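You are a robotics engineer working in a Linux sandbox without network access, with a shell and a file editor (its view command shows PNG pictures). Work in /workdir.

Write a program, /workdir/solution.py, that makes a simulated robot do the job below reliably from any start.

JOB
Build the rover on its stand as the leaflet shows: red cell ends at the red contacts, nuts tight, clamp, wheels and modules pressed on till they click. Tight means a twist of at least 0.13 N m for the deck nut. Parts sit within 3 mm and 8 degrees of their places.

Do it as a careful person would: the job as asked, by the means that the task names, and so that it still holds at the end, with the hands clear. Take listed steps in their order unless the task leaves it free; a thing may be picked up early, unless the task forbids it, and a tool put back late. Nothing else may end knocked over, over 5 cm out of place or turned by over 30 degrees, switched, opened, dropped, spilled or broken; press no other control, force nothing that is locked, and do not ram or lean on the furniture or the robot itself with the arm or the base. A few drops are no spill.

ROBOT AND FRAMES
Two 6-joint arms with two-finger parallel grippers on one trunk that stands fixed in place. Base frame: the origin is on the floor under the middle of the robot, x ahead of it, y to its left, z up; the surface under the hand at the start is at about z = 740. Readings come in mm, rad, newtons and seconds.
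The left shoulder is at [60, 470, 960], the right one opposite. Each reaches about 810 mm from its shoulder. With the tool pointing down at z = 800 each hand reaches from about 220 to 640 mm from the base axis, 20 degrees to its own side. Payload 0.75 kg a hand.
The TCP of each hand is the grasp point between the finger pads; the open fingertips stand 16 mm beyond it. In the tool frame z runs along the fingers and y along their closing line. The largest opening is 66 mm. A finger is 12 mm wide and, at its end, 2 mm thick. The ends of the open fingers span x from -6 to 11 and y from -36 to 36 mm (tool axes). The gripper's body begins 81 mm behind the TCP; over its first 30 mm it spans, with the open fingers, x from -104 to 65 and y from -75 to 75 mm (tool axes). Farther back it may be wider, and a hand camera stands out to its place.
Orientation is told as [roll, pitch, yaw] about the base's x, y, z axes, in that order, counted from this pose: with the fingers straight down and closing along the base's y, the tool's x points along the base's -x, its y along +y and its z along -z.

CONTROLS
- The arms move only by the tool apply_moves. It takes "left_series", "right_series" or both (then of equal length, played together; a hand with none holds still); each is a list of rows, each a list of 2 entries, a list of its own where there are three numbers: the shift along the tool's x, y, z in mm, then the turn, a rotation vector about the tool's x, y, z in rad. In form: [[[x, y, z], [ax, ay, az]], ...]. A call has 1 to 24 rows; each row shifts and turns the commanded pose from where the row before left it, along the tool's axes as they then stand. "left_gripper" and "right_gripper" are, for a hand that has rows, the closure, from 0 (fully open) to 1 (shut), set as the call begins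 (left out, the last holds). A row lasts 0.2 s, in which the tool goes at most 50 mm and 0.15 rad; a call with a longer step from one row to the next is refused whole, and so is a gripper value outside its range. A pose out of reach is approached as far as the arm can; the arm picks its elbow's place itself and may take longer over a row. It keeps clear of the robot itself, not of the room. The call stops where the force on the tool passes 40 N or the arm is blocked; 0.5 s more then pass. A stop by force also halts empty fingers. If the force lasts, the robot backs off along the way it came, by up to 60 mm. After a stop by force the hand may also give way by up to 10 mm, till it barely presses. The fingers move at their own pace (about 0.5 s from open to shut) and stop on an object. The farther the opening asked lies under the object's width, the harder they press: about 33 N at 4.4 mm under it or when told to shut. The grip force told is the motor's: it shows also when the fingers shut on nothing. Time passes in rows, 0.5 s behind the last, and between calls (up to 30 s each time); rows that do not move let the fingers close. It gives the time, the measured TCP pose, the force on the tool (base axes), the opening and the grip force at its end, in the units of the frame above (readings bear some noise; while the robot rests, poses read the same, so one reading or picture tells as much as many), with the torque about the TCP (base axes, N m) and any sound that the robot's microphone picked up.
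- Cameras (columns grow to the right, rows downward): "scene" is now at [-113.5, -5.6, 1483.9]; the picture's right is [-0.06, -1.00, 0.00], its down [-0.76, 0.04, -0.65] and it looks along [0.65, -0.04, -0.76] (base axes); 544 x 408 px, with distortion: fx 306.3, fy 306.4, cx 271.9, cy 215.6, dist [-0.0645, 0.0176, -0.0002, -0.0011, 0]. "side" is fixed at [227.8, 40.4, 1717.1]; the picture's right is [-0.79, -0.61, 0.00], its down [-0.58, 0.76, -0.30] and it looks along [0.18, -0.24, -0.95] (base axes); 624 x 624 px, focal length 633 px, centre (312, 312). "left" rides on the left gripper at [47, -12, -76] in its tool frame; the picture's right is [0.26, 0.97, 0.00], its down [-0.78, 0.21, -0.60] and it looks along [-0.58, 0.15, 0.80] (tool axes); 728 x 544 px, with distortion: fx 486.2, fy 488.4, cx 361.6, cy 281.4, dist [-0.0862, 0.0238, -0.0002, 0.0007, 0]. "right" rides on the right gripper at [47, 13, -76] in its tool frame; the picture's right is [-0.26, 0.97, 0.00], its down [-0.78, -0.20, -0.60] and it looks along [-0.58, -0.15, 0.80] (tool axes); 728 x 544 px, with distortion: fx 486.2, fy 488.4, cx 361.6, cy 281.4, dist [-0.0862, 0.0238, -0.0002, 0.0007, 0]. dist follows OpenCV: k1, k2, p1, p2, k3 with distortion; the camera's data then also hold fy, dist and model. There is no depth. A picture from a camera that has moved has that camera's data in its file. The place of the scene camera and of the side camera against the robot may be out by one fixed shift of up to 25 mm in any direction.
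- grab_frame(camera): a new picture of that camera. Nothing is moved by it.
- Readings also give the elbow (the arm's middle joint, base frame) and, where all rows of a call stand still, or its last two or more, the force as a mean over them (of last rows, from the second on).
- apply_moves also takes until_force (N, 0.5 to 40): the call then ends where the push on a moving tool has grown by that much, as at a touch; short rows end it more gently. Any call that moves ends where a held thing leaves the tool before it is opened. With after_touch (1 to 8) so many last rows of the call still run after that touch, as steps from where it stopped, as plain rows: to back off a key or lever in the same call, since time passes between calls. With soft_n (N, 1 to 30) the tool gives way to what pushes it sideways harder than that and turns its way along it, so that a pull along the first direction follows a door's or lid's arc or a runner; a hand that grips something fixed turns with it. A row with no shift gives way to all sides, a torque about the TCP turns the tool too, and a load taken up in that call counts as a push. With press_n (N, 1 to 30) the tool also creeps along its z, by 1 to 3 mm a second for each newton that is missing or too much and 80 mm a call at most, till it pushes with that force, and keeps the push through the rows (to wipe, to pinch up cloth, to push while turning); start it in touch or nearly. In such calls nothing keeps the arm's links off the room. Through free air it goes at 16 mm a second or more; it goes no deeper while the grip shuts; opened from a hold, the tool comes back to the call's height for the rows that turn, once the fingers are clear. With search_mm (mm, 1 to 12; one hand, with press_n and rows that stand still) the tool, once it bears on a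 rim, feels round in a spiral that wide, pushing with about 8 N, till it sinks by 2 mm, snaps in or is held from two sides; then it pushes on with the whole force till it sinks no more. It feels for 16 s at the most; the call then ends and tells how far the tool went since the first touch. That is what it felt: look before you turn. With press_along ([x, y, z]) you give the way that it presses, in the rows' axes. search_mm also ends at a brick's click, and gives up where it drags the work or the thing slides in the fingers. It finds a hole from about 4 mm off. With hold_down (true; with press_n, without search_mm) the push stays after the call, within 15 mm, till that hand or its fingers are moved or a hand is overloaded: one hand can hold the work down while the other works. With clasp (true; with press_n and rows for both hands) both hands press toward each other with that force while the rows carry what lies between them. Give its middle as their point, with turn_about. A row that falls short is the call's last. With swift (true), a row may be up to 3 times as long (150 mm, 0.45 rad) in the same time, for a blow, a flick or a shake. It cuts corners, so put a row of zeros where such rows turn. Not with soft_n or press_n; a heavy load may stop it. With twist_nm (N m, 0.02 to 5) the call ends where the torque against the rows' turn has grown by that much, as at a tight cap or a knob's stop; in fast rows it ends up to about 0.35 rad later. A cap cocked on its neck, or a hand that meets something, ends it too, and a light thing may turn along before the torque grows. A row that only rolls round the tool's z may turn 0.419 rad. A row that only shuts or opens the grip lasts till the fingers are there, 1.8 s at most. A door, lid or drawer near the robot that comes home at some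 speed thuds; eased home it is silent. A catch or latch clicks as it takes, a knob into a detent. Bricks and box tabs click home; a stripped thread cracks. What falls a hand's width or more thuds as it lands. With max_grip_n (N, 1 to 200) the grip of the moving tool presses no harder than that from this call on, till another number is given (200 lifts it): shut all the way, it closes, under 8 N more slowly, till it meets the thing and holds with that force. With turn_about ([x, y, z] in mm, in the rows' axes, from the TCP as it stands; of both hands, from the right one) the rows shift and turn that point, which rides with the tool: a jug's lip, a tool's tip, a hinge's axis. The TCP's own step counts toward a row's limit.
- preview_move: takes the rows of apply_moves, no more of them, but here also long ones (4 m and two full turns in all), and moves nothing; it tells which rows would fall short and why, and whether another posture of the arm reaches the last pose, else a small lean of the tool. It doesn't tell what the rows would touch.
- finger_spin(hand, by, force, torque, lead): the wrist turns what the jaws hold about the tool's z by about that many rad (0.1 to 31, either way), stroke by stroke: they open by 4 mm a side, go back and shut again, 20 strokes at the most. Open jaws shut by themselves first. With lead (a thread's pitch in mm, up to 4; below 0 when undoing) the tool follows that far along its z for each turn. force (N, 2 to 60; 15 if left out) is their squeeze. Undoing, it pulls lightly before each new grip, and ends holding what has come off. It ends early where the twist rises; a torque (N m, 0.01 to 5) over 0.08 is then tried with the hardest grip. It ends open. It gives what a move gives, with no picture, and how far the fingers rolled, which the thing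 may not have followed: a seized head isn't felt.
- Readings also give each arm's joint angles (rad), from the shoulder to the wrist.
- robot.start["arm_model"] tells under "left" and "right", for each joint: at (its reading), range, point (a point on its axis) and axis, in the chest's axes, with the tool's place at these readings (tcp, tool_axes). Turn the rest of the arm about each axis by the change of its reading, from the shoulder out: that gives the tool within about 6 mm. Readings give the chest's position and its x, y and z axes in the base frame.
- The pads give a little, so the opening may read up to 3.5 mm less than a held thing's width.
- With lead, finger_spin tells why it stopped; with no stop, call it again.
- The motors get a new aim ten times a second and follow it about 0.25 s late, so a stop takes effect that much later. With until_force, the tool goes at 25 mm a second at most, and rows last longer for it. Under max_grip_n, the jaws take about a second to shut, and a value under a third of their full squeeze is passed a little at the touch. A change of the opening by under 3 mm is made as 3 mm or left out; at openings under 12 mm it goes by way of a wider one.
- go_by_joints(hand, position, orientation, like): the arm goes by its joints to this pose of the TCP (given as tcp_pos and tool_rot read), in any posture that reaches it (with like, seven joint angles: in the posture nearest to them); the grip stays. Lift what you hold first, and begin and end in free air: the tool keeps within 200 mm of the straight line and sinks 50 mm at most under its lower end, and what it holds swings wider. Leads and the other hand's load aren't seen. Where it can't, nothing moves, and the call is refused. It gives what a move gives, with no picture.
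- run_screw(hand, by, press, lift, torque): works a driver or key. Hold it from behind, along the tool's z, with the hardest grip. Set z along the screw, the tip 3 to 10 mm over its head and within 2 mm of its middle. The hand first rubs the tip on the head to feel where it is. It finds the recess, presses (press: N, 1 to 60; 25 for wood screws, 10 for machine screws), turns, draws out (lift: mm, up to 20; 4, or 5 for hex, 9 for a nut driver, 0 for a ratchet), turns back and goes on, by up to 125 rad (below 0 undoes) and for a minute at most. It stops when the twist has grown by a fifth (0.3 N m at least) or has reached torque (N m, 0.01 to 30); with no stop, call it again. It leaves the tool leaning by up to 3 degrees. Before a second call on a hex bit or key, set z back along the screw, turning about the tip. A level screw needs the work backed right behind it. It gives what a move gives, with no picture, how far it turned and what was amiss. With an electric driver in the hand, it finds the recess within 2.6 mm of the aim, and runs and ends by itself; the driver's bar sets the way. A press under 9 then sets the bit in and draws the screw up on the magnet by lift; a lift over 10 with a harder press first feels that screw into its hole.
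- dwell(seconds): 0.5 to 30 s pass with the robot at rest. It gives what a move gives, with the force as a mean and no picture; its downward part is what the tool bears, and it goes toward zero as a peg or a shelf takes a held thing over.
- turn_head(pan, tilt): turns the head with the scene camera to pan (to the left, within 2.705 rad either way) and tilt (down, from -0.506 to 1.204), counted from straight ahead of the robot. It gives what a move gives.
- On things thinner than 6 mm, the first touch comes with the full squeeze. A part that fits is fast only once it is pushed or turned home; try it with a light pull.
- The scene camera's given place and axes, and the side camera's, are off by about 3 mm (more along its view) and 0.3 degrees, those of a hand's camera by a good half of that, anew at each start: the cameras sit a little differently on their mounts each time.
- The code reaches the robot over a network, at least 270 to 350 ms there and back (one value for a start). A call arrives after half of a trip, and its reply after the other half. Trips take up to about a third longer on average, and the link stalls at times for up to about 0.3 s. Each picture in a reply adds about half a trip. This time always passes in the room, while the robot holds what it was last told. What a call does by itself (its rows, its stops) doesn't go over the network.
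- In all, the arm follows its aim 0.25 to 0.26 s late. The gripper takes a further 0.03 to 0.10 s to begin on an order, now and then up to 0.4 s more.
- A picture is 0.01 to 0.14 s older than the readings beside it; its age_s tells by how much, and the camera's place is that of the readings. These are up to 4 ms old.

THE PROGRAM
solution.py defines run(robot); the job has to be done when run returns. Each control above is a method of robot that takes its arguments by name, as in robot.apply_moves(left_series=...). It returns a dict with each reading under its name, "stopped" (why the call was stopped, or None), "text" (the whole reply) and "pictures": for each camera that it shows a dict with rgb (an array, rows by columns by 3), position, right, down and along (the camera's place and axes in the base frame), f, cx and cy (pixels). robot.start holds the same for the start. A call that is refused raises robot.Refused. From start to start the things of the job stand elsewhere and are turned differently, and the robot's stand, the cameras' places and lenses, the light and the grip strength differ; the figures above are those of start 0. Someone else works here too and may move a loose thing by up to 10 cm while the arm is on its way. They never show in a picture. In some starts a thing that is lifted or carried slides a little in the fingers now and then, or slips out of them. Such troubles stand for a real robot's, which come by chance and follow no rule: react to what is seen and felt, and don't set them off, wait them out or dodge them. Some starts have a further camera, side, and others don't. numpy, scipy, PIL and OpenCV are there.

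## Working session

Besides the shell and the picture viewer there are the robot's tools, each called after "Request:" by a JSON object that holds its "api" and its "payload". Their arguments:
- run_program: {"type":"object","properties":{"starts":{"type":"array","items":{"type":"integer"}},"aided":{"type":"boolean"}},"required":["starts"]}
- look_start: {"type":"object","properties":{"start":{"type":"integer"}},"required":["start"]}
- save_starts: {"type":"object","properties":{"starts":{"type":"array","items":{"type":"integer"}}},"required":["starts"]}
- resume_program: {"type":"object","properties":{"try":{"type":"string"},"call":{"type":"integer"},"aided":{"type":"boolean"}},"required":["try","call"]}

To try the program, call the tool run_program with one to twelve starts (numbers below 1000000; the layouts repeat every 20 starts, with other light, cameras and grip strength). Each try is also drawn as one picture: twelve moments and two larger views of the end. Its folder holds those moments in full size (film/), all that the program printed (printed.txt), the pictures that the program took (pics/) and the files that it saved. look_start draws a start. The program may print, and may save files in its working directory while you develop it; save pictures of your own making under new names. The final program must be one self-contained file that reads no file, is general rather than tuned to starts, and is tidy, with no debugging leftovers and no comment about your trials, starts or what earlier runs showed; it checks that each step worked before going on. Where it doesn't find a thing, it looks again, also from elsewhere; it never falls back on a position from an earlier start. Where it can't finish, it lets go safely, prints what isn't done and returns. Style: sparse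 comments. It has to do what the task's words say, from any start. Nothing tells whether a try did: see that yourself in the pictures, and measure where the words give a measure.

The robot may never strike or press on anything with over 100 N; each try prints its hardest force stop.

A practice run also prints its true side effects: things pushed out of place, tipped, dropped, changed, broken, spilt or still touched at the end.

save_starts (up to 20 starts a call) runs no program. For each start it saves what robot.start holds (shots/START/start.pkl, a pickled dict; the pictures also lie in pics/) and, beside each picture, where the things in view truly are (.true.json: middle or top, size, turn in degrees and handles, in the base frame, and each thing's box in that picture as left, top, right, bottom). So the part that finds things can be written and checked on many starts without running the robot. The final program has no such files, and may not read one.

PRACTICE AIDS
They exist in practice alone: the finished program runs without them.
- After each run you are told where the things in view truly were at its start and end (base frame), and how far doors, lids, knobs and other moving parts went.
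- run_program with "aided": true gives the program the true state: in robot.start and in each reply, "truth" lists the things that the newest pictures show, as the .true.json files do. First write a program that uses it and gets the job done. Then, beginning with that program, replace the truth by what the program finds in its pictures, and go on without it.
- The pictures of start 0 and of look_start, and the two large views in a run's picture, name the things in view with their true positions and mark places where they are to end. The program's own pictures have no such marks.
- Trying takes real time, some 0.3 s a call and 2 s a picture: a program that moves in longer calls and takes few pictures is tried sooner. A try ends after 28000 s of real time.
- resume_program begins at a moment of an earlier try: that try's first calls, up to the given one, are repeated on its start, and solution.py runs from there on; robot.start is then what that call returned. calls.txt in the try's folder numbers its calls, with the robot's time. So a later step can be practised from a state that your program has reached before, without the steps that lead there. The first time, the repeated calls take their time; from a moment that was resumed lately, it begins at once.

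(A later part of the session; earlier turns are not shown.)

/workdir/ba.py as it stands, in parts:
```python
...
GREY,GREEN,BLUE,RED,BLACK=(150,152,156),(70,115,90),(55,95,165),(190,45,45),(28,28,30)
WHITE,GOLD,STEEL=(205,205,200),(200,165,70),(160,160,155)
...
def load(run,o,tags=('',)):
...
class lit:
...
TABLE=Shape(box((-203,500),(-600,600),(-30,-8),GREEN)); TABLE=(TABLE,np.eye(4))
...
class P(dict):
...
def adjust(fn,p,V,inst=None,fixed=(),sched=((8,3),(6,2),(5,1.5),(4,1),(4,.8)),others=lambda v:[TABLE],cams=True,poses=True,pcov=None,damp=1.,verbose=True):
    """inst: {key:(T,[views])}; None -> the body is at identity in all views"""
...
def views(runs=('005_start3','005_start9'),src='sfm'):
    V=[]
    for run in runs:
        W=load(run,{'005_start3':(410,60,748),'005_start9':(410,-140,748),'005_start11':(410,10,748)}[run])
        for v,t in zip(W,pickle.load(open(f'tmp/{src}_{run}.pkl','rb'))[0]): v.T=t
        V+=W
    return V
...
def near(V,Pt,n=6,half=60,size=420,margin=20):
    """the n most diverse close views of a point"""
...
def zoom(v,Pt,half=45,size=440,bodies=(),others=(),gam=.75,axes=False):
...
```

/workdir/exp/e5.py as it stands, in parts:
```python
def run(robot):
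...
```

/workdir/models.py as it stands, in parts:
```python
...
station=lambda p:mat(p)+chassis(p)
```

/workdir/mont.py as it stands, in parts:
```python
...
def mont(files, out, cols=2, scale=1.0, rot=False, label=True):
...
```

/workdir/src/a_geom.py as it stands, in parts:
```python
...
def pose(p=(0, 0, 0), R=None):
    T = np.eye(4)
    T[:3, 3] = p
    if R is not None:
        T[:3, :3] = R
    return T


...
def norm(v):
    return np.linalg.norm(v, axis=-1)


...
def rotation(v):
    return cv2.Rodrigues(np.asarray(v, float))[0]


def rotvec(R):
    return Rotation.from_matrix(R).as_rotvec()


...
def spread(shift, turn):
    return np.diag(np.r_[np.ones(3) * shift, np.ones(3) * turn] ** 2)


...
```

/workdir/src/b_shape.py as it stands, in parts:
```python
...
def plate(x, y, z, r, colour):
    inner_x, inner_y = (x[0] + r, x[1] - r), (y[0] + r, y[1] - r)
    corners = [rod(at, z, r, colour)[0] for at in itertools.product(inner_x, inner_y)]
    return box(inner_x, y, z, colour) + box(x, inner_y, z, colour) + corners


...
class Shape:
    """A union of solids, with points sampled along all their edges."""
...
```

View /workdir/tmp/m.png

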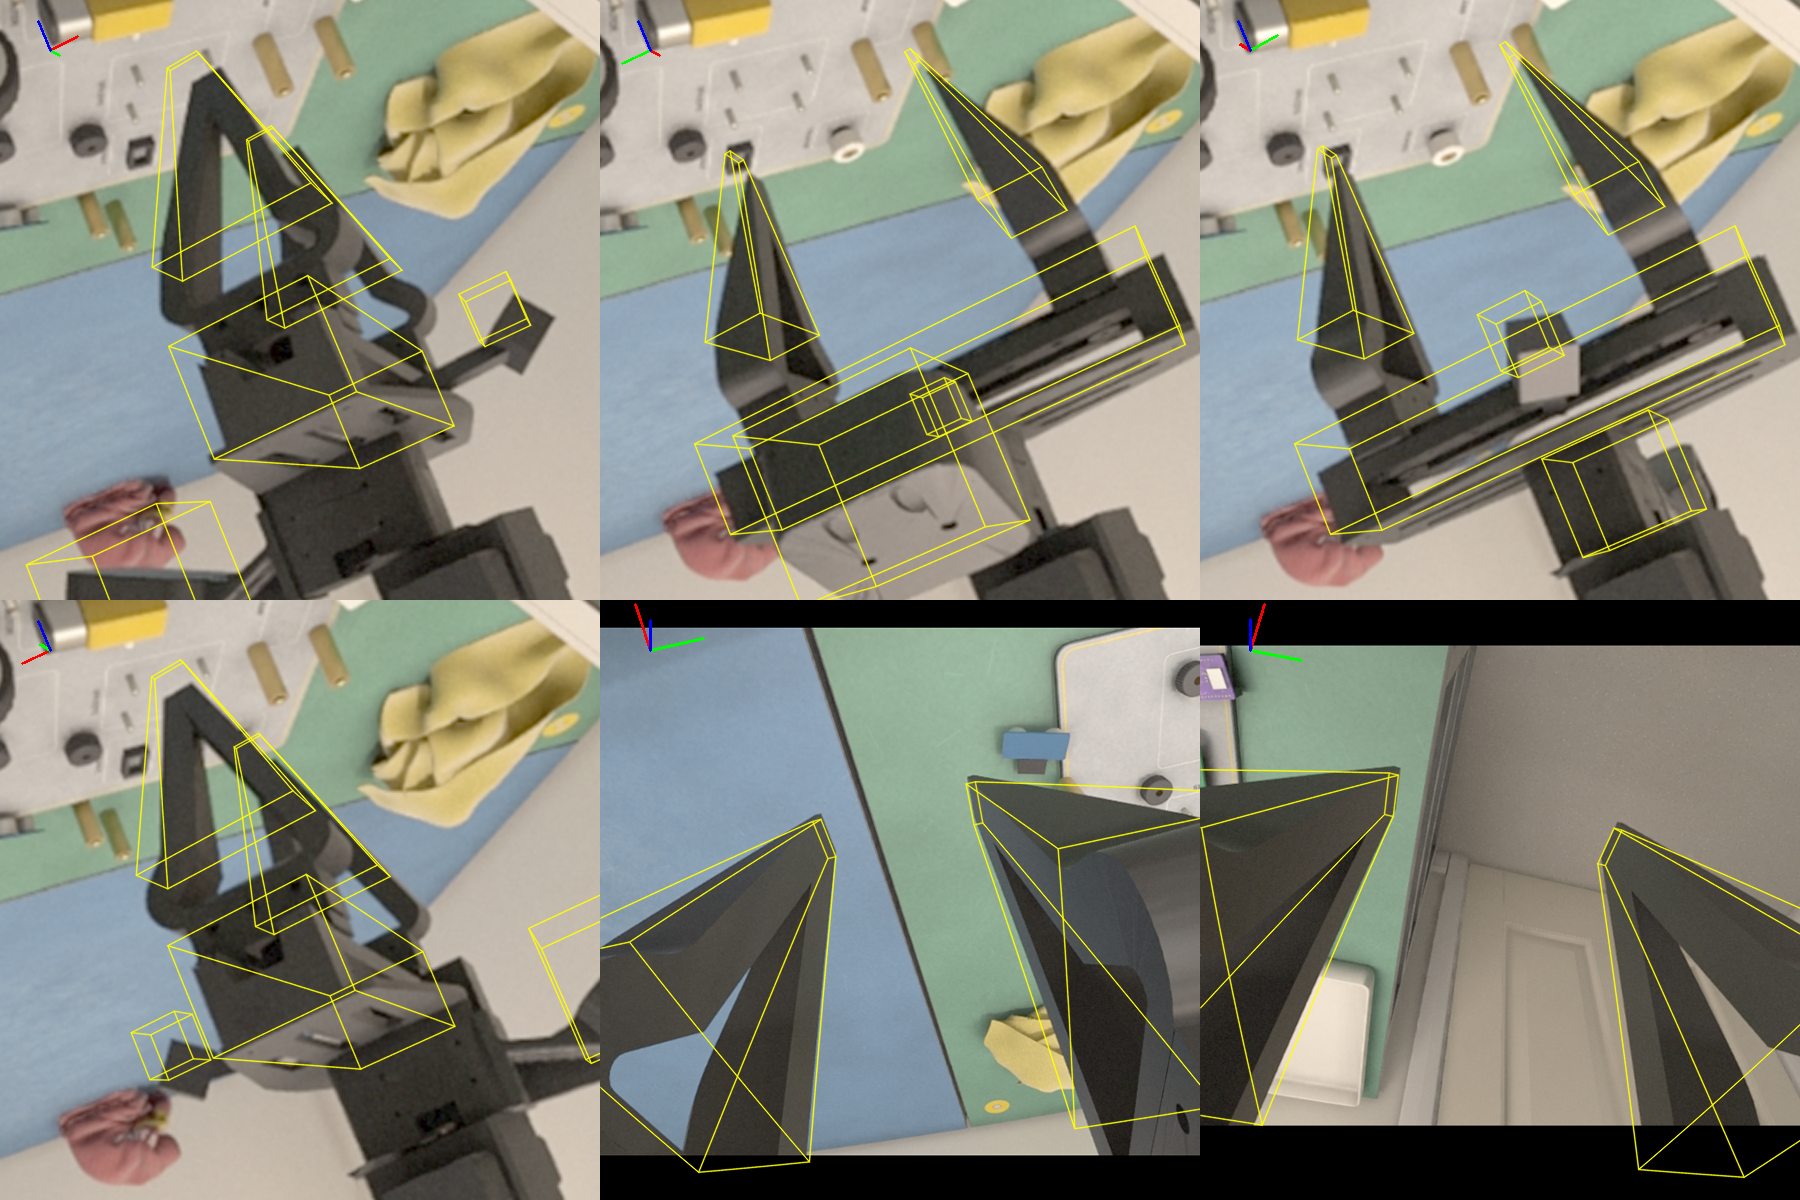

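```bash
cd /workdir
cat > tmp/v1.py <<'E'
from models import *
V=views(src='ba'); V9=[v for v in V if v.run[-1]=='9']; ims=[]
for W,Pt,h in ((V,(65,275,15),48),(V,(10,290,20),45),(V,(-35,262,15),45),):
    ims+=[zoom(v,Pt,h,440) for v in near(W,Pt,4,margin=12)]
for W,Pt,h in ((V9,(105,-140,5),50),(V,(18,-308,5),28),(V9,(-72,-249,5),20),(V,(30,-234,5),35)):
    ims+=[zoom(v,Pt,h,440) for v in near(W,Pt,2,margin=12)[1:]]
mont(ims,'tmp/m.png',4)
E
./py tmp/v1.py
```

```text
(no output)
```

View /workdir/tmp/m.png

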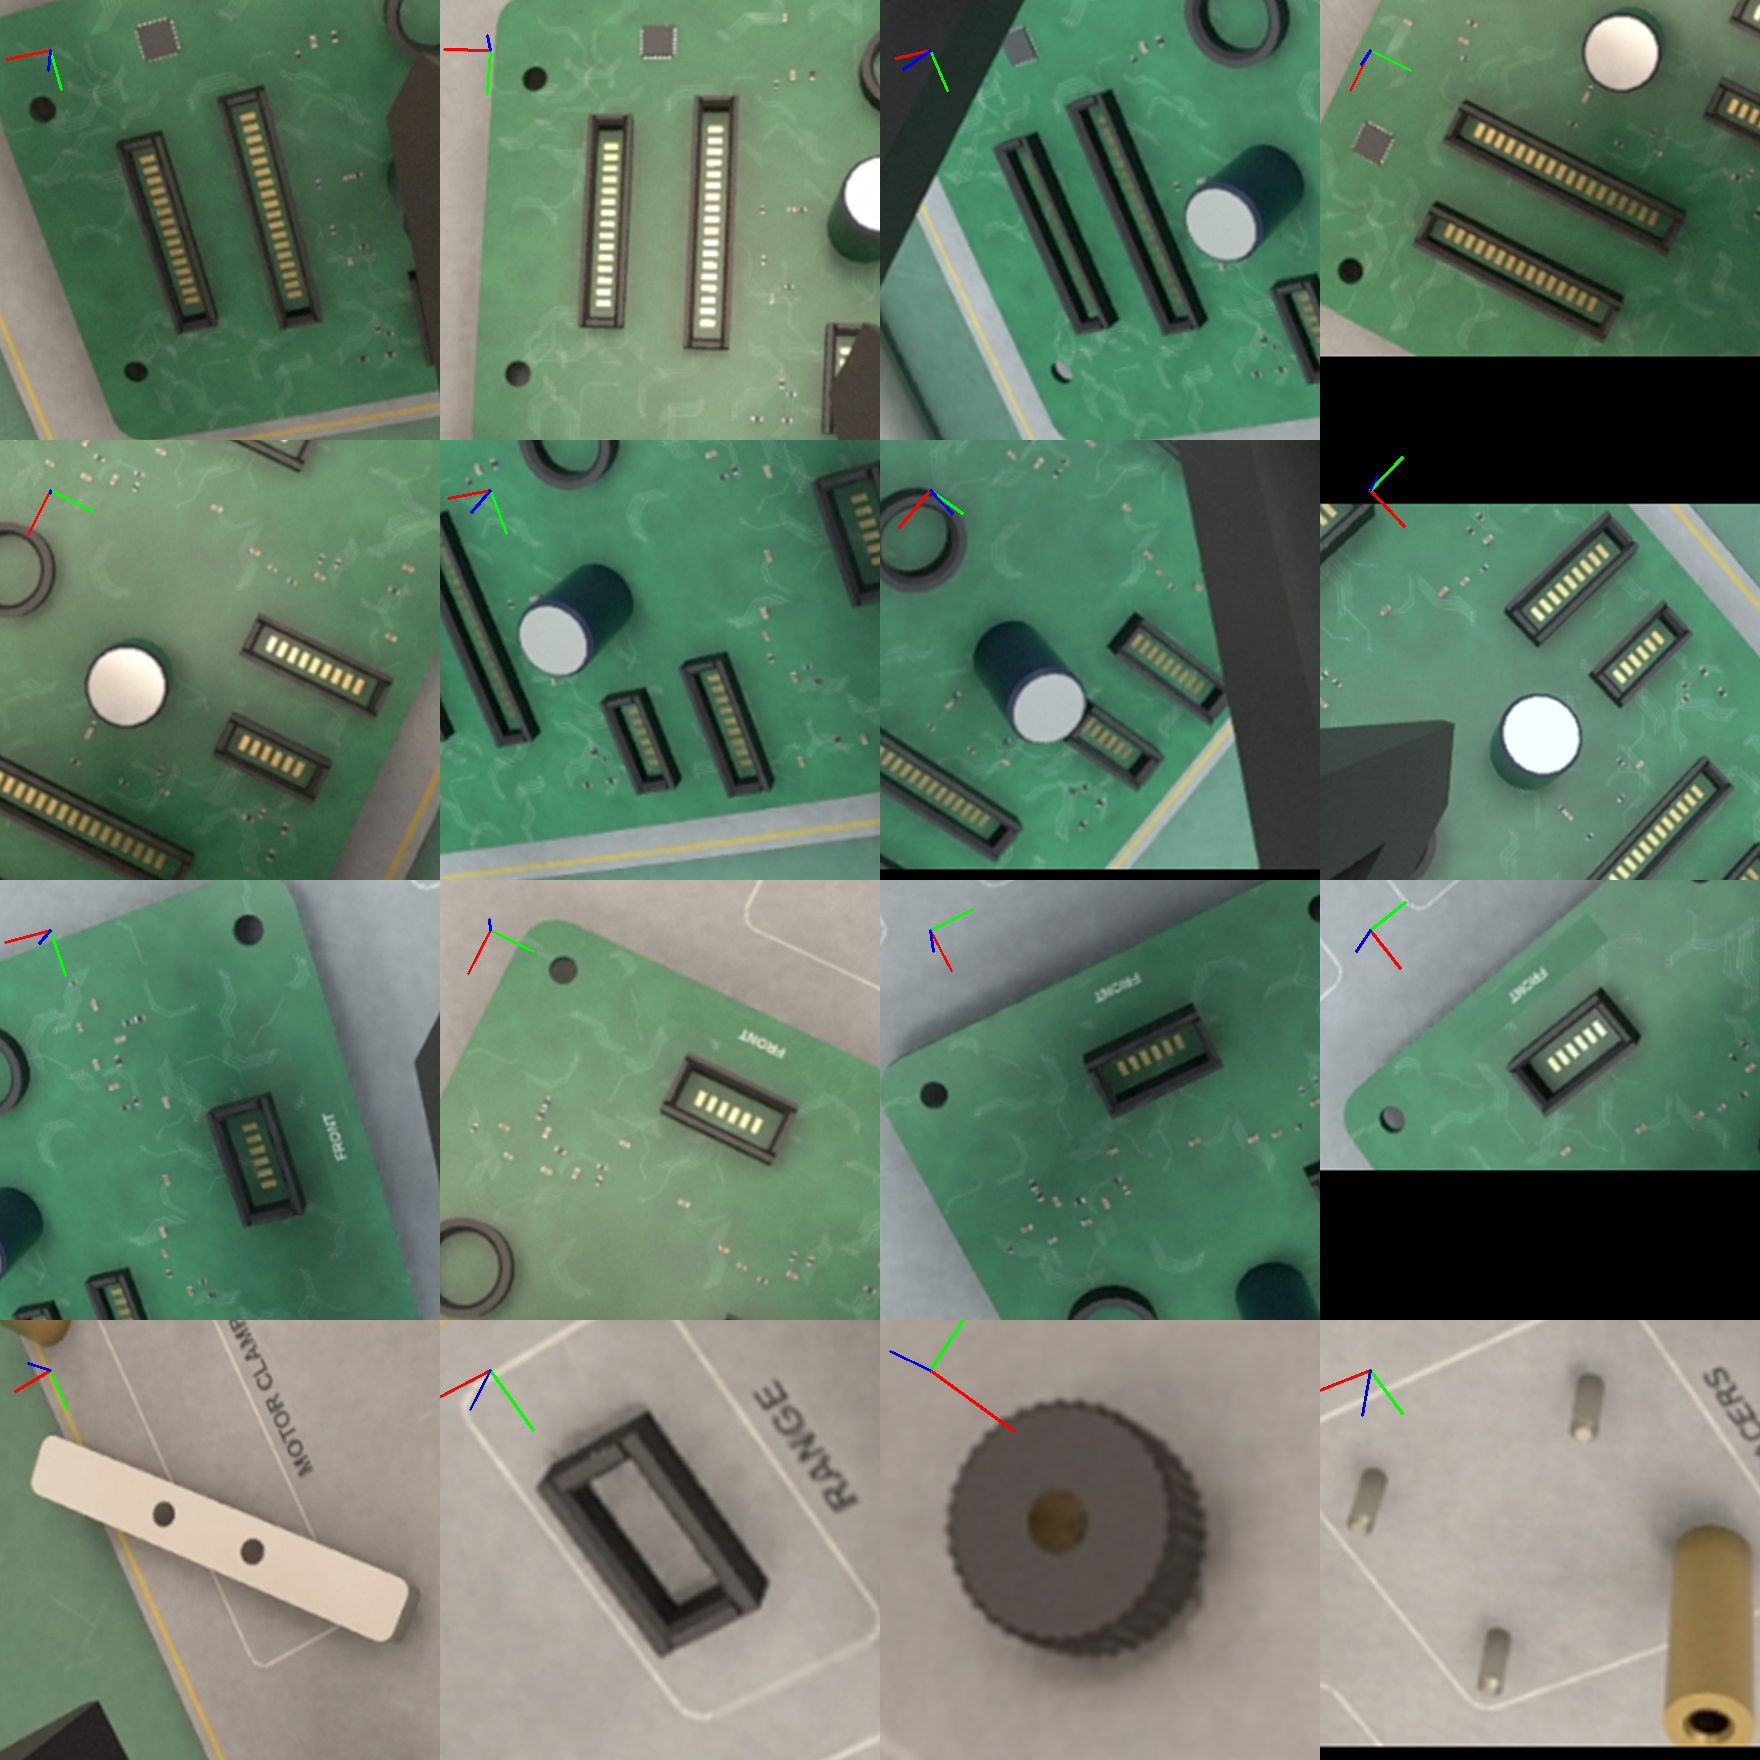

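```bash
cd /workdir && cat > parts.py <<'E'
from models import *
YELLOW,ORANGE,BRASS,PURPLE,BOARD,NAVY,TYRE,CREAM=(215,175,45),(220,140,45),(160,125,55),(90,50,150),(70,135,95),(25,35,70),(48,46,46),(205,200,190)
SLATE=(50,90,135)
def frame(x,y,z,t,c): return box((x[0]-t,x[0]),(y[0]-t,y[1]+t),z,c)+box((x[1],x[1]+t),(y[0]-t,y[1]+t),z,c)+box(x,(y[0]-t,y[0]),z,c)+box(x,(y[1],y[1]+t),z,c)
def disc(at,z,r,c,axis='z'): return rod(at,(z-.03,z+.03),r,c,axis)
def pm(c,h): return (c-h,c+h)
M={}
M['motor']=(lambda p:box((p.x0,p.x1),pm(0,p.hy),pm(0,p.hz),YELLOW)+rod((0,0),(p.c0,p.x0),p.cr,STEEL,'x')+rod((0,0),(p.e0,p.c0),p.cr,TYRE,'x')+rod((0,p.az),(p.b,-p.hy),p.br,YELLOW,'y')+rod((0,p.az),(p.a,p.b),p.ar,WHITE,'y'),
  dict(x0=-26,x1=15,hy=9.3,hz=11,c0=-41,cr=9.5,e0=-44,b=-17,br=4.7,a=-28,ar=2.7,az=0))
M['wheel']=(lambda p:rod((0,0),pm(0,p.h),p.r,TYRE,'y')+disc((0,0),p.h,p.ri,GREY,'y')+disc((0,0),-p.h,p.ro,GREY,'y')+disc((0,0),p.h+.05,p.rh,TYRE,'y')+disc((0,0),-p.h-.05,p.rc,(190,100,65),'y'),dict(h=8,r=25.3,ri=20,ro=20,rh=3.5,rc=7))
M['cell']=(lambda p:rod((0,0),(-p.h,p.s),p.r,ORANGE,'y')+rod((0,0),(p.s,p.h),p.r,RED,'y')+disc((0,0),p.h,p.a,STEEL,'y')+disc((0,0),-p.h,p.b,STEEL,'y'),dict(h=32.5,s=21.5,r=9,a=4.3,b=7))
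M['clamp']=(lambda p:plate(pm(0,p.x),pm(0,p.y),pm(0,p.z),p.r,CREAM)+sum([disc((0,s*p.hy),t*p.z,p.hr,TYRE) for s in (-1,1) for t in (-1,1)],[]),dict(x=7,y=49,z=5,r=3,hy=12,hr=3))
M['spacer']=(lambda p:rod((0,0),pm(0,p.h),p.r,BRASS)+disc((0,0),p.h,p.i,BLACK)+disc((0,0),-p.h,p.i,BLACK),dict(h=17,r=6.5,i=3.3))
M['nut']=(lambda p:rod((0,0),pm(0,p.h),p.r,TYRE)+disc((0,0),p.h,p.i,(70,50,20))+disc((0,0),-p.h,p.i,(70,50,20)),dict(h=6.3,r=10.8,i=3))
def deck(p):
    s=plate(pm(0,p.x),pm(0,p.y),(-p.t,0),p.r,BOARD)+rod((p.cx,p.cy),(0,p.ch),p.cr,NAVY)+disc((p.cx,p.cy),p.ch,p.cw,WHITE)+rod((p.sx,p.sy),(0,p.sh),p.sr,TYRE)+disc((p.sx,p.sy),p.sh,p.si,BOARD)
    for g in (-1,1): s+=disc((p.h1x,g*p.h1y),0,p.hr,TYRE)+disc((p.h0x,g*p.h0y),0,p.hr,TYRE)
    for k in 'abcde': s+=frame(pm(p[k+'x'],p[k+'w']),pm(p[k+'y'],p[k+'l']),(0,p[k+'h']),p.wall,TYRE)
    return s+box(pm(p.ix,3.6),pm(p.iy,3.6),(0,1),(85,85,85))
M['deck']=(deck,dict(x=83,y=55,t=2,r=8,cx=0,cy=0,ch=22,cr=8,cw=7.4,sx=-9,sy=-35,sh=5,sr=10,si=7.5,h1x=73,h1y=34,h0x=-73,h0y=44,hr=3,wall=1.6,ix=44,iy=-41,
  ax=54,ay=0,aw=2.7,al=19.5,ah=4.5,bx=31,by=0,bw=2.7,bl=24,bh=4.5,cx_=0,dx=-21,dy=32,dw=2.7,dl=14,dh=4.5,ex=-63,ey=0,ew=4.5,el=10.5,eh=4.5))
d=M['deck'][1]; d.pop('cx_')
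def deck(p):
    s=plate(pm(0,p.x),pm(0,p.y),(-p.t,0),p.r,BOARD)+rod((p.kx,p.ky),(0,p.kh),p.kr,NAVY)+disc((p.kx,p.ky),p.kh,p.kw,WHITE)+rod((p.sx,p.sy),(0,p.sh),p.sr,TYRE)+disc((p.sx,p.sy),p.sh,p.si,BOARD)
    for g in (-1,1): s+=disc((p.h1x,g*p.h1y),0,p.hr,TYRE)+disc((p.h0x,g*p.h0y),0,p.hr,TYRE)
    for k in 'abcde': s+=frame(pm(p[k+'x'],p[k+'w']),pm(p[k+'y'],p[k+'l']),(0,p[k+'h']),p.wall,TYRE)
    return s+box(pm(p.ix,3.6),pm(p.iy,3.6),(0,1),(85,85,85))
for a in ('x','y','h','r','w'): d['k'+a]=d.pop('c'+a)
d.update(cx=0,cy=32,cw=2.7,cl=10,ch=4.5); M['deck']=(deck,d)
M['controller']=(lambda p:plate(pm(0,p.x),pm(0,p.y),(-p.t,0),1.5,PURPLE)+box(pm(-p.rx,p.rw),pm(p.ry,p.l0),(p.z0,-p.t),TYRE)+box(pm(p.rx,p.rw),pm(p.ry,p.l1),(p.z0,-p.t),TYRE)
  +box(pm(0,p.ux),(p.u0,p.u1),(0,p.uz),STEEL)+box(pm(0,p.sx),(p.s0,p.s1),(0,p.sz),STEEL)+box(pm(p.qx,p.q),pm(p.qy,p.q),(0,1),(75,75,75),PI/4),
  dict(x=13.5,y=26,t=1.6,rx=11.5,rw=2,ry=0,l0=24,l1=19,z0=-12,ux=4,u0=18,u1=26,uz=3,sx=6,s0=-24,s1=-13.5,sz=2,qx=0,qy=2,q=4.2))
M['driver']=(lambda p:plate(pm(0,p.x),pm(0,p.y),(-p.t,0),1.5,RED)+box(pm(-p.rx,p.rw),pm(p.ry,p.l0),(p.z0,-p.t),TYRE)+box(pm(p.rx,p.rw),pm(p.ry,p.l1),(p.z0,-p.t),TYRE)
  +box(pm(0,p.hx),(p.h0,p.h1),(0,p.hz),TYRE)+rod((p.cx,p.cy),(0,p.cz),p.cr,WHITE),dict(x=13,y=14.5,t=1.6,rx=10.5,rw=2,ry=0,l0=13.5,l1=9.5,z0=-12,hx=6.3,h0=-2,h1=10,hz=8,cx=0,cy=-9,cz=7,cr=3))
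M['sounder']=(lambda p:rod((0,0),pm(0,p.h),p.r,CREAM)+rod((0,0),(p.z0,-p.h),p.pr,TYRE)+disc((0,0),p.h,p.g,GOLD)+disc((0,0),p.h+.05,p.i,TYRE),dict(h=6,r=11,z0=-14,pr=6.8,g=6,i=1.7))
M['range']=(lambda p:box((-p.t,0),pm(0,p.y),pm(0,p.z),SLATE)+box((p.p0,p.p1),pm(0,p.py),(p.z0,-p.z),TYRE)+sum([rod((s*p.ey,p.ez),(p.e,-p.t),p.er,STEEL,'x') for s in (-1,1)],[]),dict(t=1.6,y=22.5,z=10,p0=-7,p1=1,py=10,z0=-21,ey=13,ez=0,e=-13,er=8))
def R(yaw,*t): return rz(np.radians(yaw))@rotation(np.radians(t) if t else [0,0,0])
INST=dict(motor={3:[pose([0,-139.5,11]),pose([0,139.5,11],rx(PI))],9:[pose([0,-139.5,11]),pose([0,139.5,11],rx(PI))]},
 wheel={s:[pose([-88,-142,25.5]),pose([-88,142,25.5],rz(PI))] for s in (3,9)},cell={s:[pose([66,150,9]),pose([106,150,9],rz(PI))] for s in (3,9)},
 clamp={9:[pose([106,-141,5],R(41))],3:[pose([131,-42,5],R(-6))]},spacer={9:[pose([125,-212,17]),pose([87,-216,17]),pose([-12,-360,9]),pose([11,-396,9])],3:[pose([10,-215,17])]},
 nut={9:[pose([x,y,6.3]) for x,y in ((-72,-249),(-17,-268),(-133,-193),(-120,-269))],3:[pose([x,y,6.3]) for x,y in ((-48,-210),(-96,-210))]},deck={s:[pose([23,275,14.2])] for s in (3,9)},
 controller={9:[pose([-105,335,12],R(165))],3:[pose([-128,362,7],R(220,0,-18,0))]},driver={9:[pose([-127,180,12],R(-85))],3:[pose([-133,182,12],R(130))]},
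 sounder={9:[pose([92,-311,14])]},range={3:[pose([-75,-370,4],R(-8)@ry(-PI/2))]})
def load_fit():
    try: return pickle.load(open('tmp/parts.pkl','rb'))
    except: return {}
E
cat > tmp/f1.py <<'E'
from parts import *
V=views(src='ba'); sp=P(pickle.load(open('tmp/p2.pkl','rb'))); ST=(Shape(station(sp)),np.eye(4)); out=load_fit(); ims=[]
FIX=dict(motor=['hz'],wheel=[],cell=['h'],clamp=['r'],spacer=[],nut=[],deck=['r','t'],controller=[],driver=[],sounder=[],range=[])
for name in sys.argv[1:]:
    fn,p=M[name]; p=P(p); S=Shape(fn(p)); inst={}
    for s,Ts in INST[name].items():
        W=[v for v in V if v.run.endswith(str(s))]
        for i,T in enumerate(Ts):
            N=near(W,T[:3,3],12,margin=5)
            with lit(*N[:5]):
                f=Fit(S,T,spread(4,.2 if name in ('controller','driver','range') else .03),N[:5],[ST,TABLE],tries=6000,most=300); f=Fit(S,f.T,spread(2,.1 if name in ('controller','driver','range') else .02),N[:5],[ST,TABLE],most=300)
            inst[s,i]=[f.T,N]
    print(name); adjust(fn,p,V,inst,FIX[name],sched=((6,3),(5,2),(4,1.5),(4,1),(4,.8)),others=lambda v:[ST,TABLE],cams=False,damp=.2,pcov=spread(1,.03))
    for k,(T,N) in inst.items(): print('  ',k,T[:3,3],np.degrees(rotvec(T[:3,:3])),len(N))
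    out[name]=(dict(p),{k:T for k,(T,N) in inst.items()}); S=Shape(fn(p)); L=list(inst.values()); h=norm(S.points).max()*1.1
    ims+=[zoom(L[k%len(L)][1][(k//len(L)+k%2)%len(L[k%len(L)][1])],L[k%len(L)][0][:3,3],h,360,[(S,L[k%len(L)][0])],[ST]) for k in range(5)]
pickle.dump(out,open('tmp/parts.pkl','wb')); mont(ims,'tmp/m.png',5)
E
./py tmp/f1.py motor wheel controller driver range
```

```text
motor
share 0.722 rms 0.95; share 0.682 rms 0.76; share 0.637 rms 0.63; share 0.575 rms 0.46; share 0.541 rms 0.39; 
x0=-27.27, x1=13.32, hy=9.92, c0=-42.30, cr=11.00, e0=-46.06, b=-16.97, br=4.97, a=-27.38, ar=3.04, az=0.20
   (3, 0) [   1.17 -140.24   10.16] [-0.34  1.15  0.02] 12
   (3, 1) [  1.22 140.34  10.25] [-179.08   -0.46    1.41] 11
   (9, 0) [   1.2  -140.29   10.12] [-0.5   1.14 -0.13] 12
   (9, 1) [  1.18 140.34  10.18] [-178.97    0.19    1.99] 7
wheel
share 0.807 rms 0.79; share 0.779 rms 0.53; share 0.759 rms 0.43; share 0.721 rms 0.33; share 0.699 rms 0.29; 
h=7.99, r=24.67, ri=20.10, ro=20.07, rh=1.76?, rc=7.16?
   (3, 0) [ -88.97 -142.19   25.54] [-0.16  0.   -0.08] 4
   (3, 1) [-89.01 142.29  25.62] [  0.    -0.19 179.98] 5
   (9, 0) [ -89.04 -142.19   25.66] [-0.08  0.    0.04] 8
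   (9, 1) [-89.09 142.3   25.52] [  -0.      0.15 -180.  ] 4
controller
share 0.392 rms 0.80; share 0.362 rms 0.58; share 0.347 rms 0.47; share 0.299 rms 0.36; share 0.264 rms 0.31; 
x=14.09, y=26.16?, t=-0.06?, rx=10.72?, rw=3.37?, ry=0.00?, l0=24.97?, l1=15.33?, z0=-12.58?, ux=3.99?, u0=16.70?, u1=25.24?, uz=2.49?, sx=6.36?, s0=-23.99?, s1=-14.25?, sz=2.61?, qx=0.30?, qy=1.93?, q=4.52?
   (9, 0) [-102.    332.55   13.48] [  -0.49    0.1  -164.78] 2
   (3, 0) [-129.68  361.98   12.83] [  12.96  -35.76 -121.84] 3
driver
share 0.720 rms 0.51; share 0.725 rms 0.44; share 0.720 rms 0.39; share 0.684 rms 0.34; share 0.657 rms 0.28; 
x=13.12, y=14.14, t=0.42?, rx=10.65?, rw=2.50?, ry=0.08?, l0=13.02?, l1=9.50?, z0=-12.68?, hx=6.31, h0=-2.21?, h1=10.50?, hz=8.26?, cx=-0.11?, cy=-8.83?, cz=7.34?, cr=2.92
   (9, 0) [-126.21  179.29   13.08] [  1.46  -0.16 -77.9 ] 2
   (3, 0) [-131.11  182.45   13.22] [  0.45  -0.05 118.39] 4
range
share 0.749 rms 0.49; share 0.739 rms 0.33; share 0.715 rms 0.32; share 0.623 rms 0.31; share 0.541 rms 0.30; 
t=-0.01?, y=22.90?, z=11.13?, p0=-8.11?, p1=0.05?, py=10.11?, z0=-25.06?, ey=12.94?, ez=-0.12?, e=-12.88?, er=7.77?
   (3, 0) [ -76.18 -371.23    6.43] [  2.74 -75.01 -17.3 ] 2
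```

View /workdir/tmp/m.png

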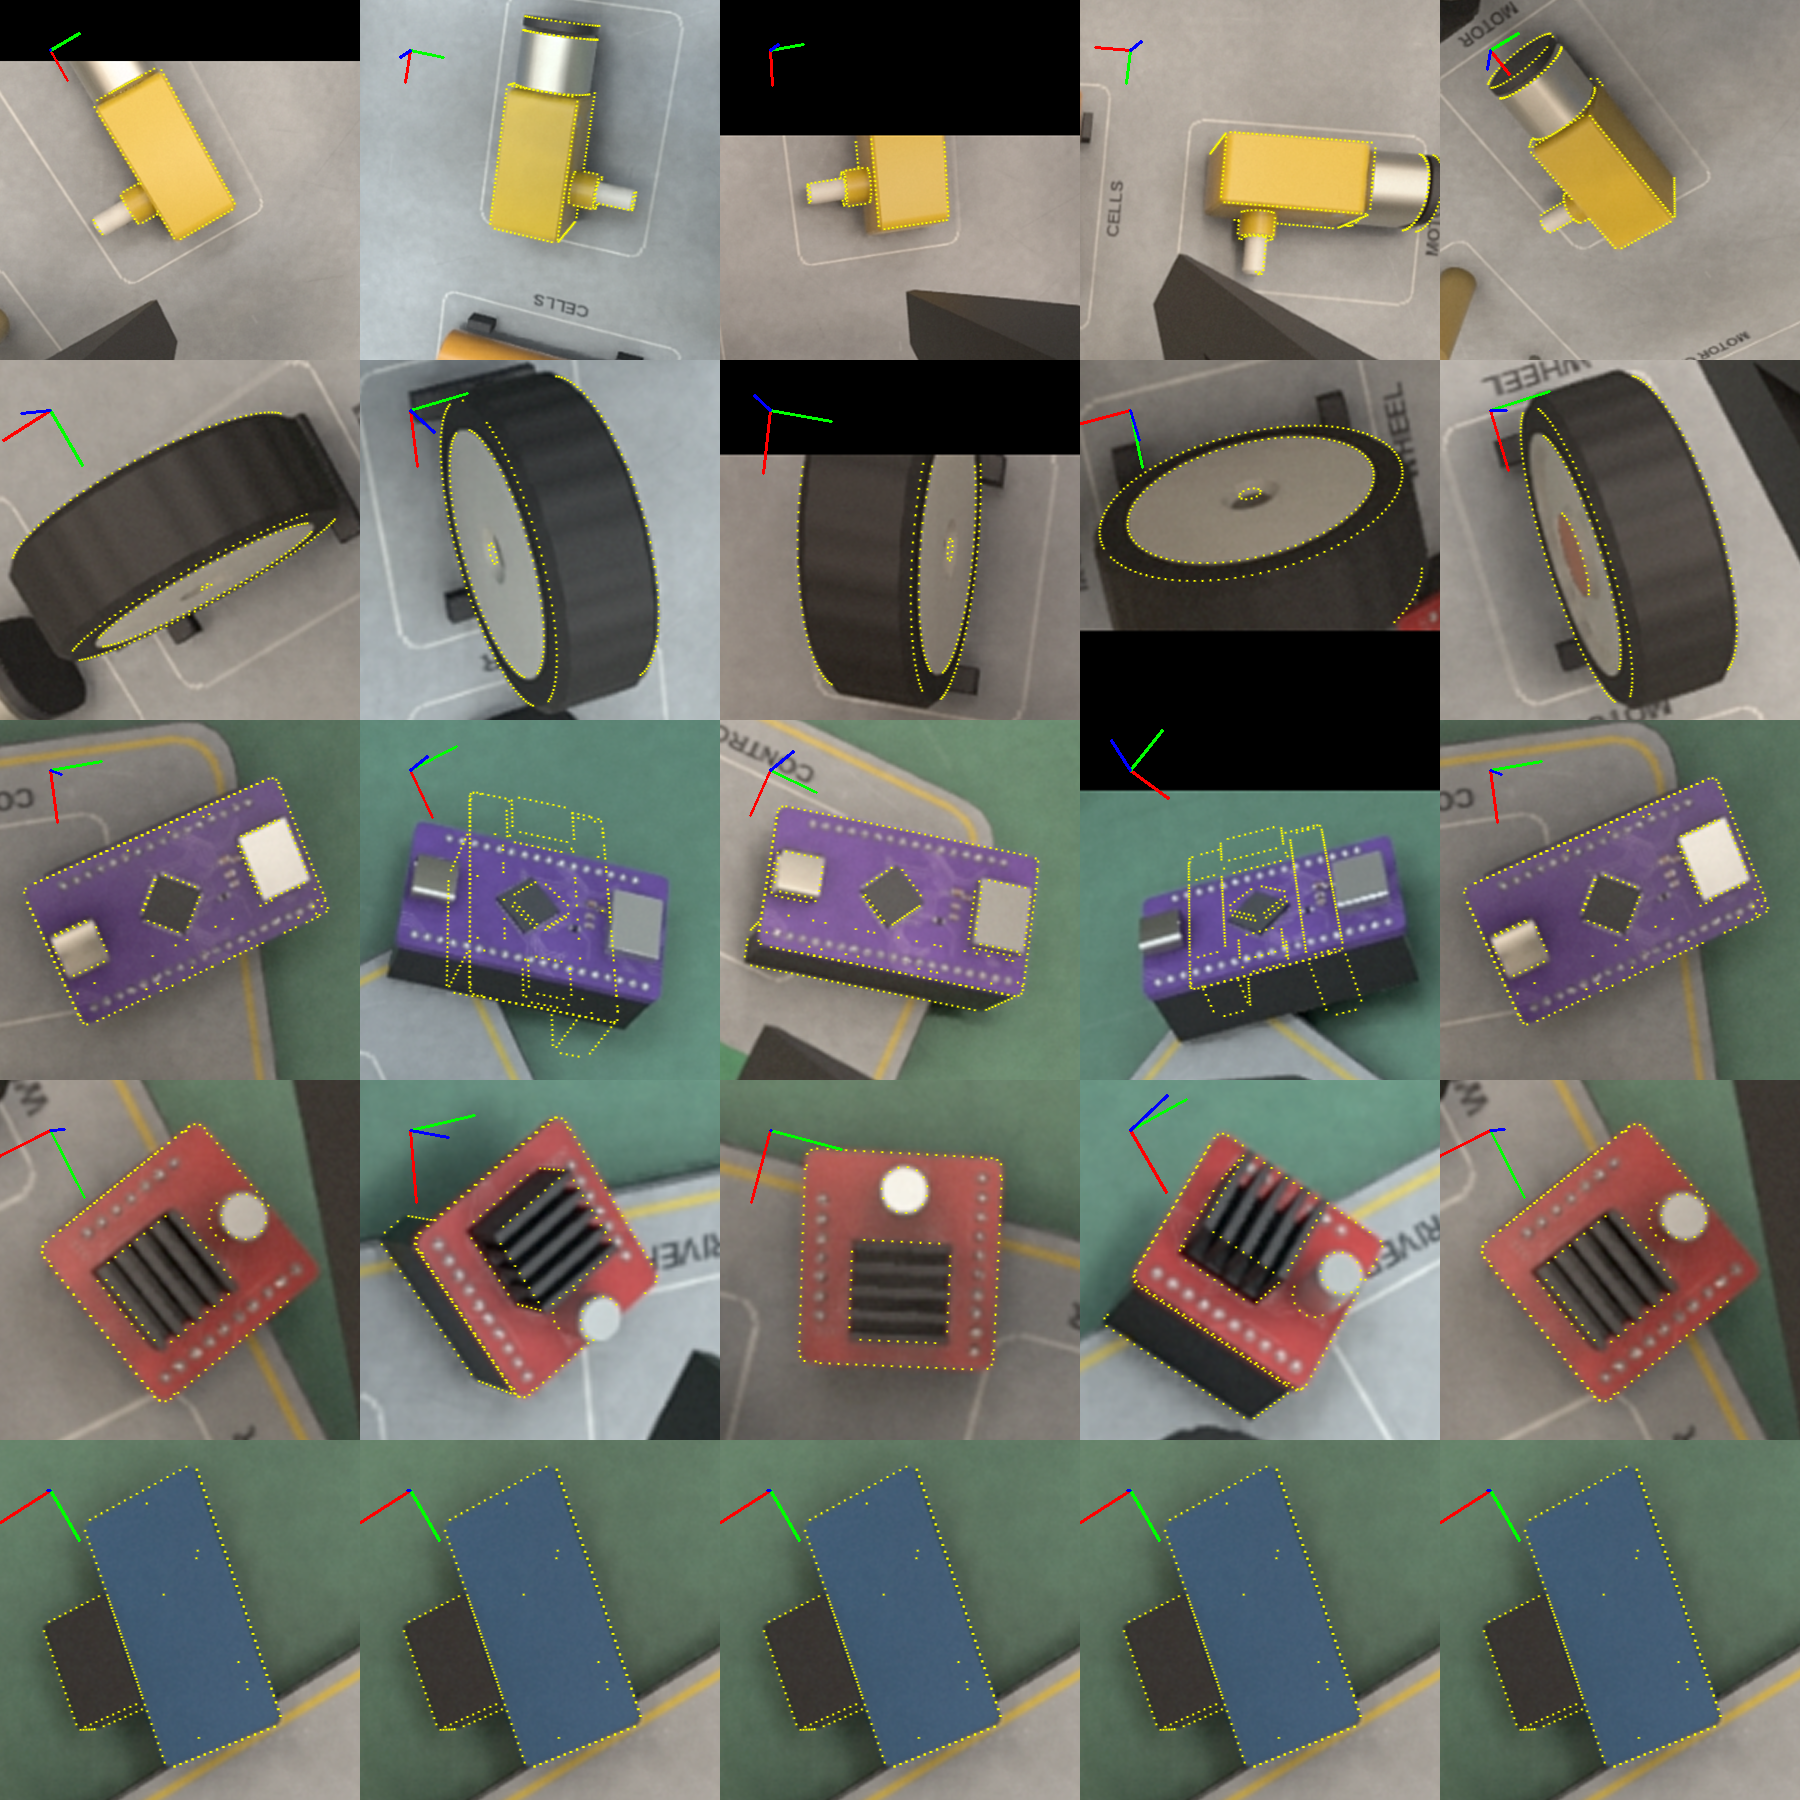

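```bash
cd /workdir && ./py tmp/f1.py cell clamp spacer nut deck sounder
```

```text
cell
share 0.784 rms 0.49; share 0.766 rms 0.44; share 0.744 rms 0.39; share 0.706 rms 0.35; share 0.675 rms 0.32; 
s=21.08, r=8.95, a=4.16, b=7.18?
   (3, 0) [ 65.18 150.24   8.98] [ 0.46 -0.    0.09] 10
   (3, 1) [105.15 150.18   9.04] [  -0.     -0.   -179.98] 9
   (9, 0) [ 65.18 150.26   8.93] [ 0.37 -0.   -0.02] 9
   (9, 1) [105.25 150.18   8.82] [  0.     0.61 179.82] 5
clamp
share 0.887 rms 0.38; share 0.877 rms 0.24; share 0.870 rms 0.20; share 0.857 rms 0.17; share 0.849 rms 0.15; 
x=7.09, y=49.05, z=5.04, hy=12.01, hr=2.75
   (9, 0) [ 105.16 -141.23    4.84] [-0.13  0.34 41.2 ] 10
   (3, 0) [130.15 -43.05   4.99] [-0.06 -0.12 -5.24] 11
spacer
share 0.627 rms 0.53; share 0.610 rms 0.48; share 0.588 rms 0.44; share 0.553 rms 0.32; share 0.535 rms 0.19; 
h=17.01, r=6.50, i=2.87
   (9, 0) [ 124.16 -212.31   16.91] [-0.04 -0.02  0.  ] 3
   (9, 1) [  86.15 -216.3    16.86] [-0.06 -0.02  0.  ] 4
   (9, 2) [ -12.99 -360.58    9.04] [-0.51 -0.07 -0.  ] 4
   (9, 3) [   9.68 -396.4     9.09] [-0.12  0.03  0.  ] 4
   (3, 0) [   9.07 -215.3    16.92] [-0.08  0.02 -0.  ] 9
nut
share 0.760 rms 0.94; share 0.729 rms 0.76; share 0.686 rms 0.70; share 0.608 rms 0.51; share 0.565 rms 0.41; 
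h=5.03, r=10.57, i=2.71
   (9, 0) [ -72.97 -249.34    8.03] [-2.93  0.06 -0.03] 4
   (9, 1) [ -18.04 -268.38    7.88] [ 3.24 -0.53 -0.01] 8
   (9, 2) [-134.   -193.17    7.9 ] [-3.11  0.4  -0.01] 4
   (9, 3) [-120.97 -269.4     8.08] [1.51 0.23 0.02] 5
   (3, 0) [ -49.02 -210.36    7.92] [-1.67 -2.    0.03] 5
   (3, 1) [ -97.01 -210.4     8.15] [-2.5  -3.2   0.12] 3
deck
share 0.655 rms 0.88; share 0.632 rms 0.63; share 0.605 rms 0.51; share 0.561 rms 0.43; share 0.524 rms 0.36; 
x=83.13, y=55.16, sx=-8.89, sy=-34.04, sh=4.82?, sr=9.96, si=7.38, h1x=73.15, h1y=34.12, h0x=-73.08, h0y=44.12, hr=2.89, wall=2.03, ix=45.00, iy=-42.17?, ax=54.61, ay=-0.00, aw=2.83, al=21.42, ah=4.15, bx=31.59, by=0.03, bw=2.76, bl=25.48, bh=4.31, dx=-19.53, dy=33.01, dw=2.74, dl=13.35, dh=4.18?, ex=-60.97, ey=-0.01, ew=4.32, el=10.39, eh=5.33?, kx=-0.93, ky=0.03, kh=22.05, kr=7.17, kw=7.06, cx=1.49, cy=33.04, cw=2.76, cl=9.36, ch=4.19?
   (3, 0) [ 22.04 275.42  14.41] [ 0.05  0.02 -0.03] 7
   (9, 0) [ 22.09 275.54  14.1 ] [ 0.1  -0.01 -0.02] 5
sounder
share 0.777 rms 0.79; share 0.732 rms 0.68; share 0.684 rms 0.64; share 0.590 rms 0.58; share 0.536 rms 0.51; 
h=7.95?, r=11.04, z0=-14.00?, pr=6.80?, g=5.95, i=1.68?
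   (9, 0) [  91.09 -312.8     9.06] [-2.23  0.16  0.04] 4
```

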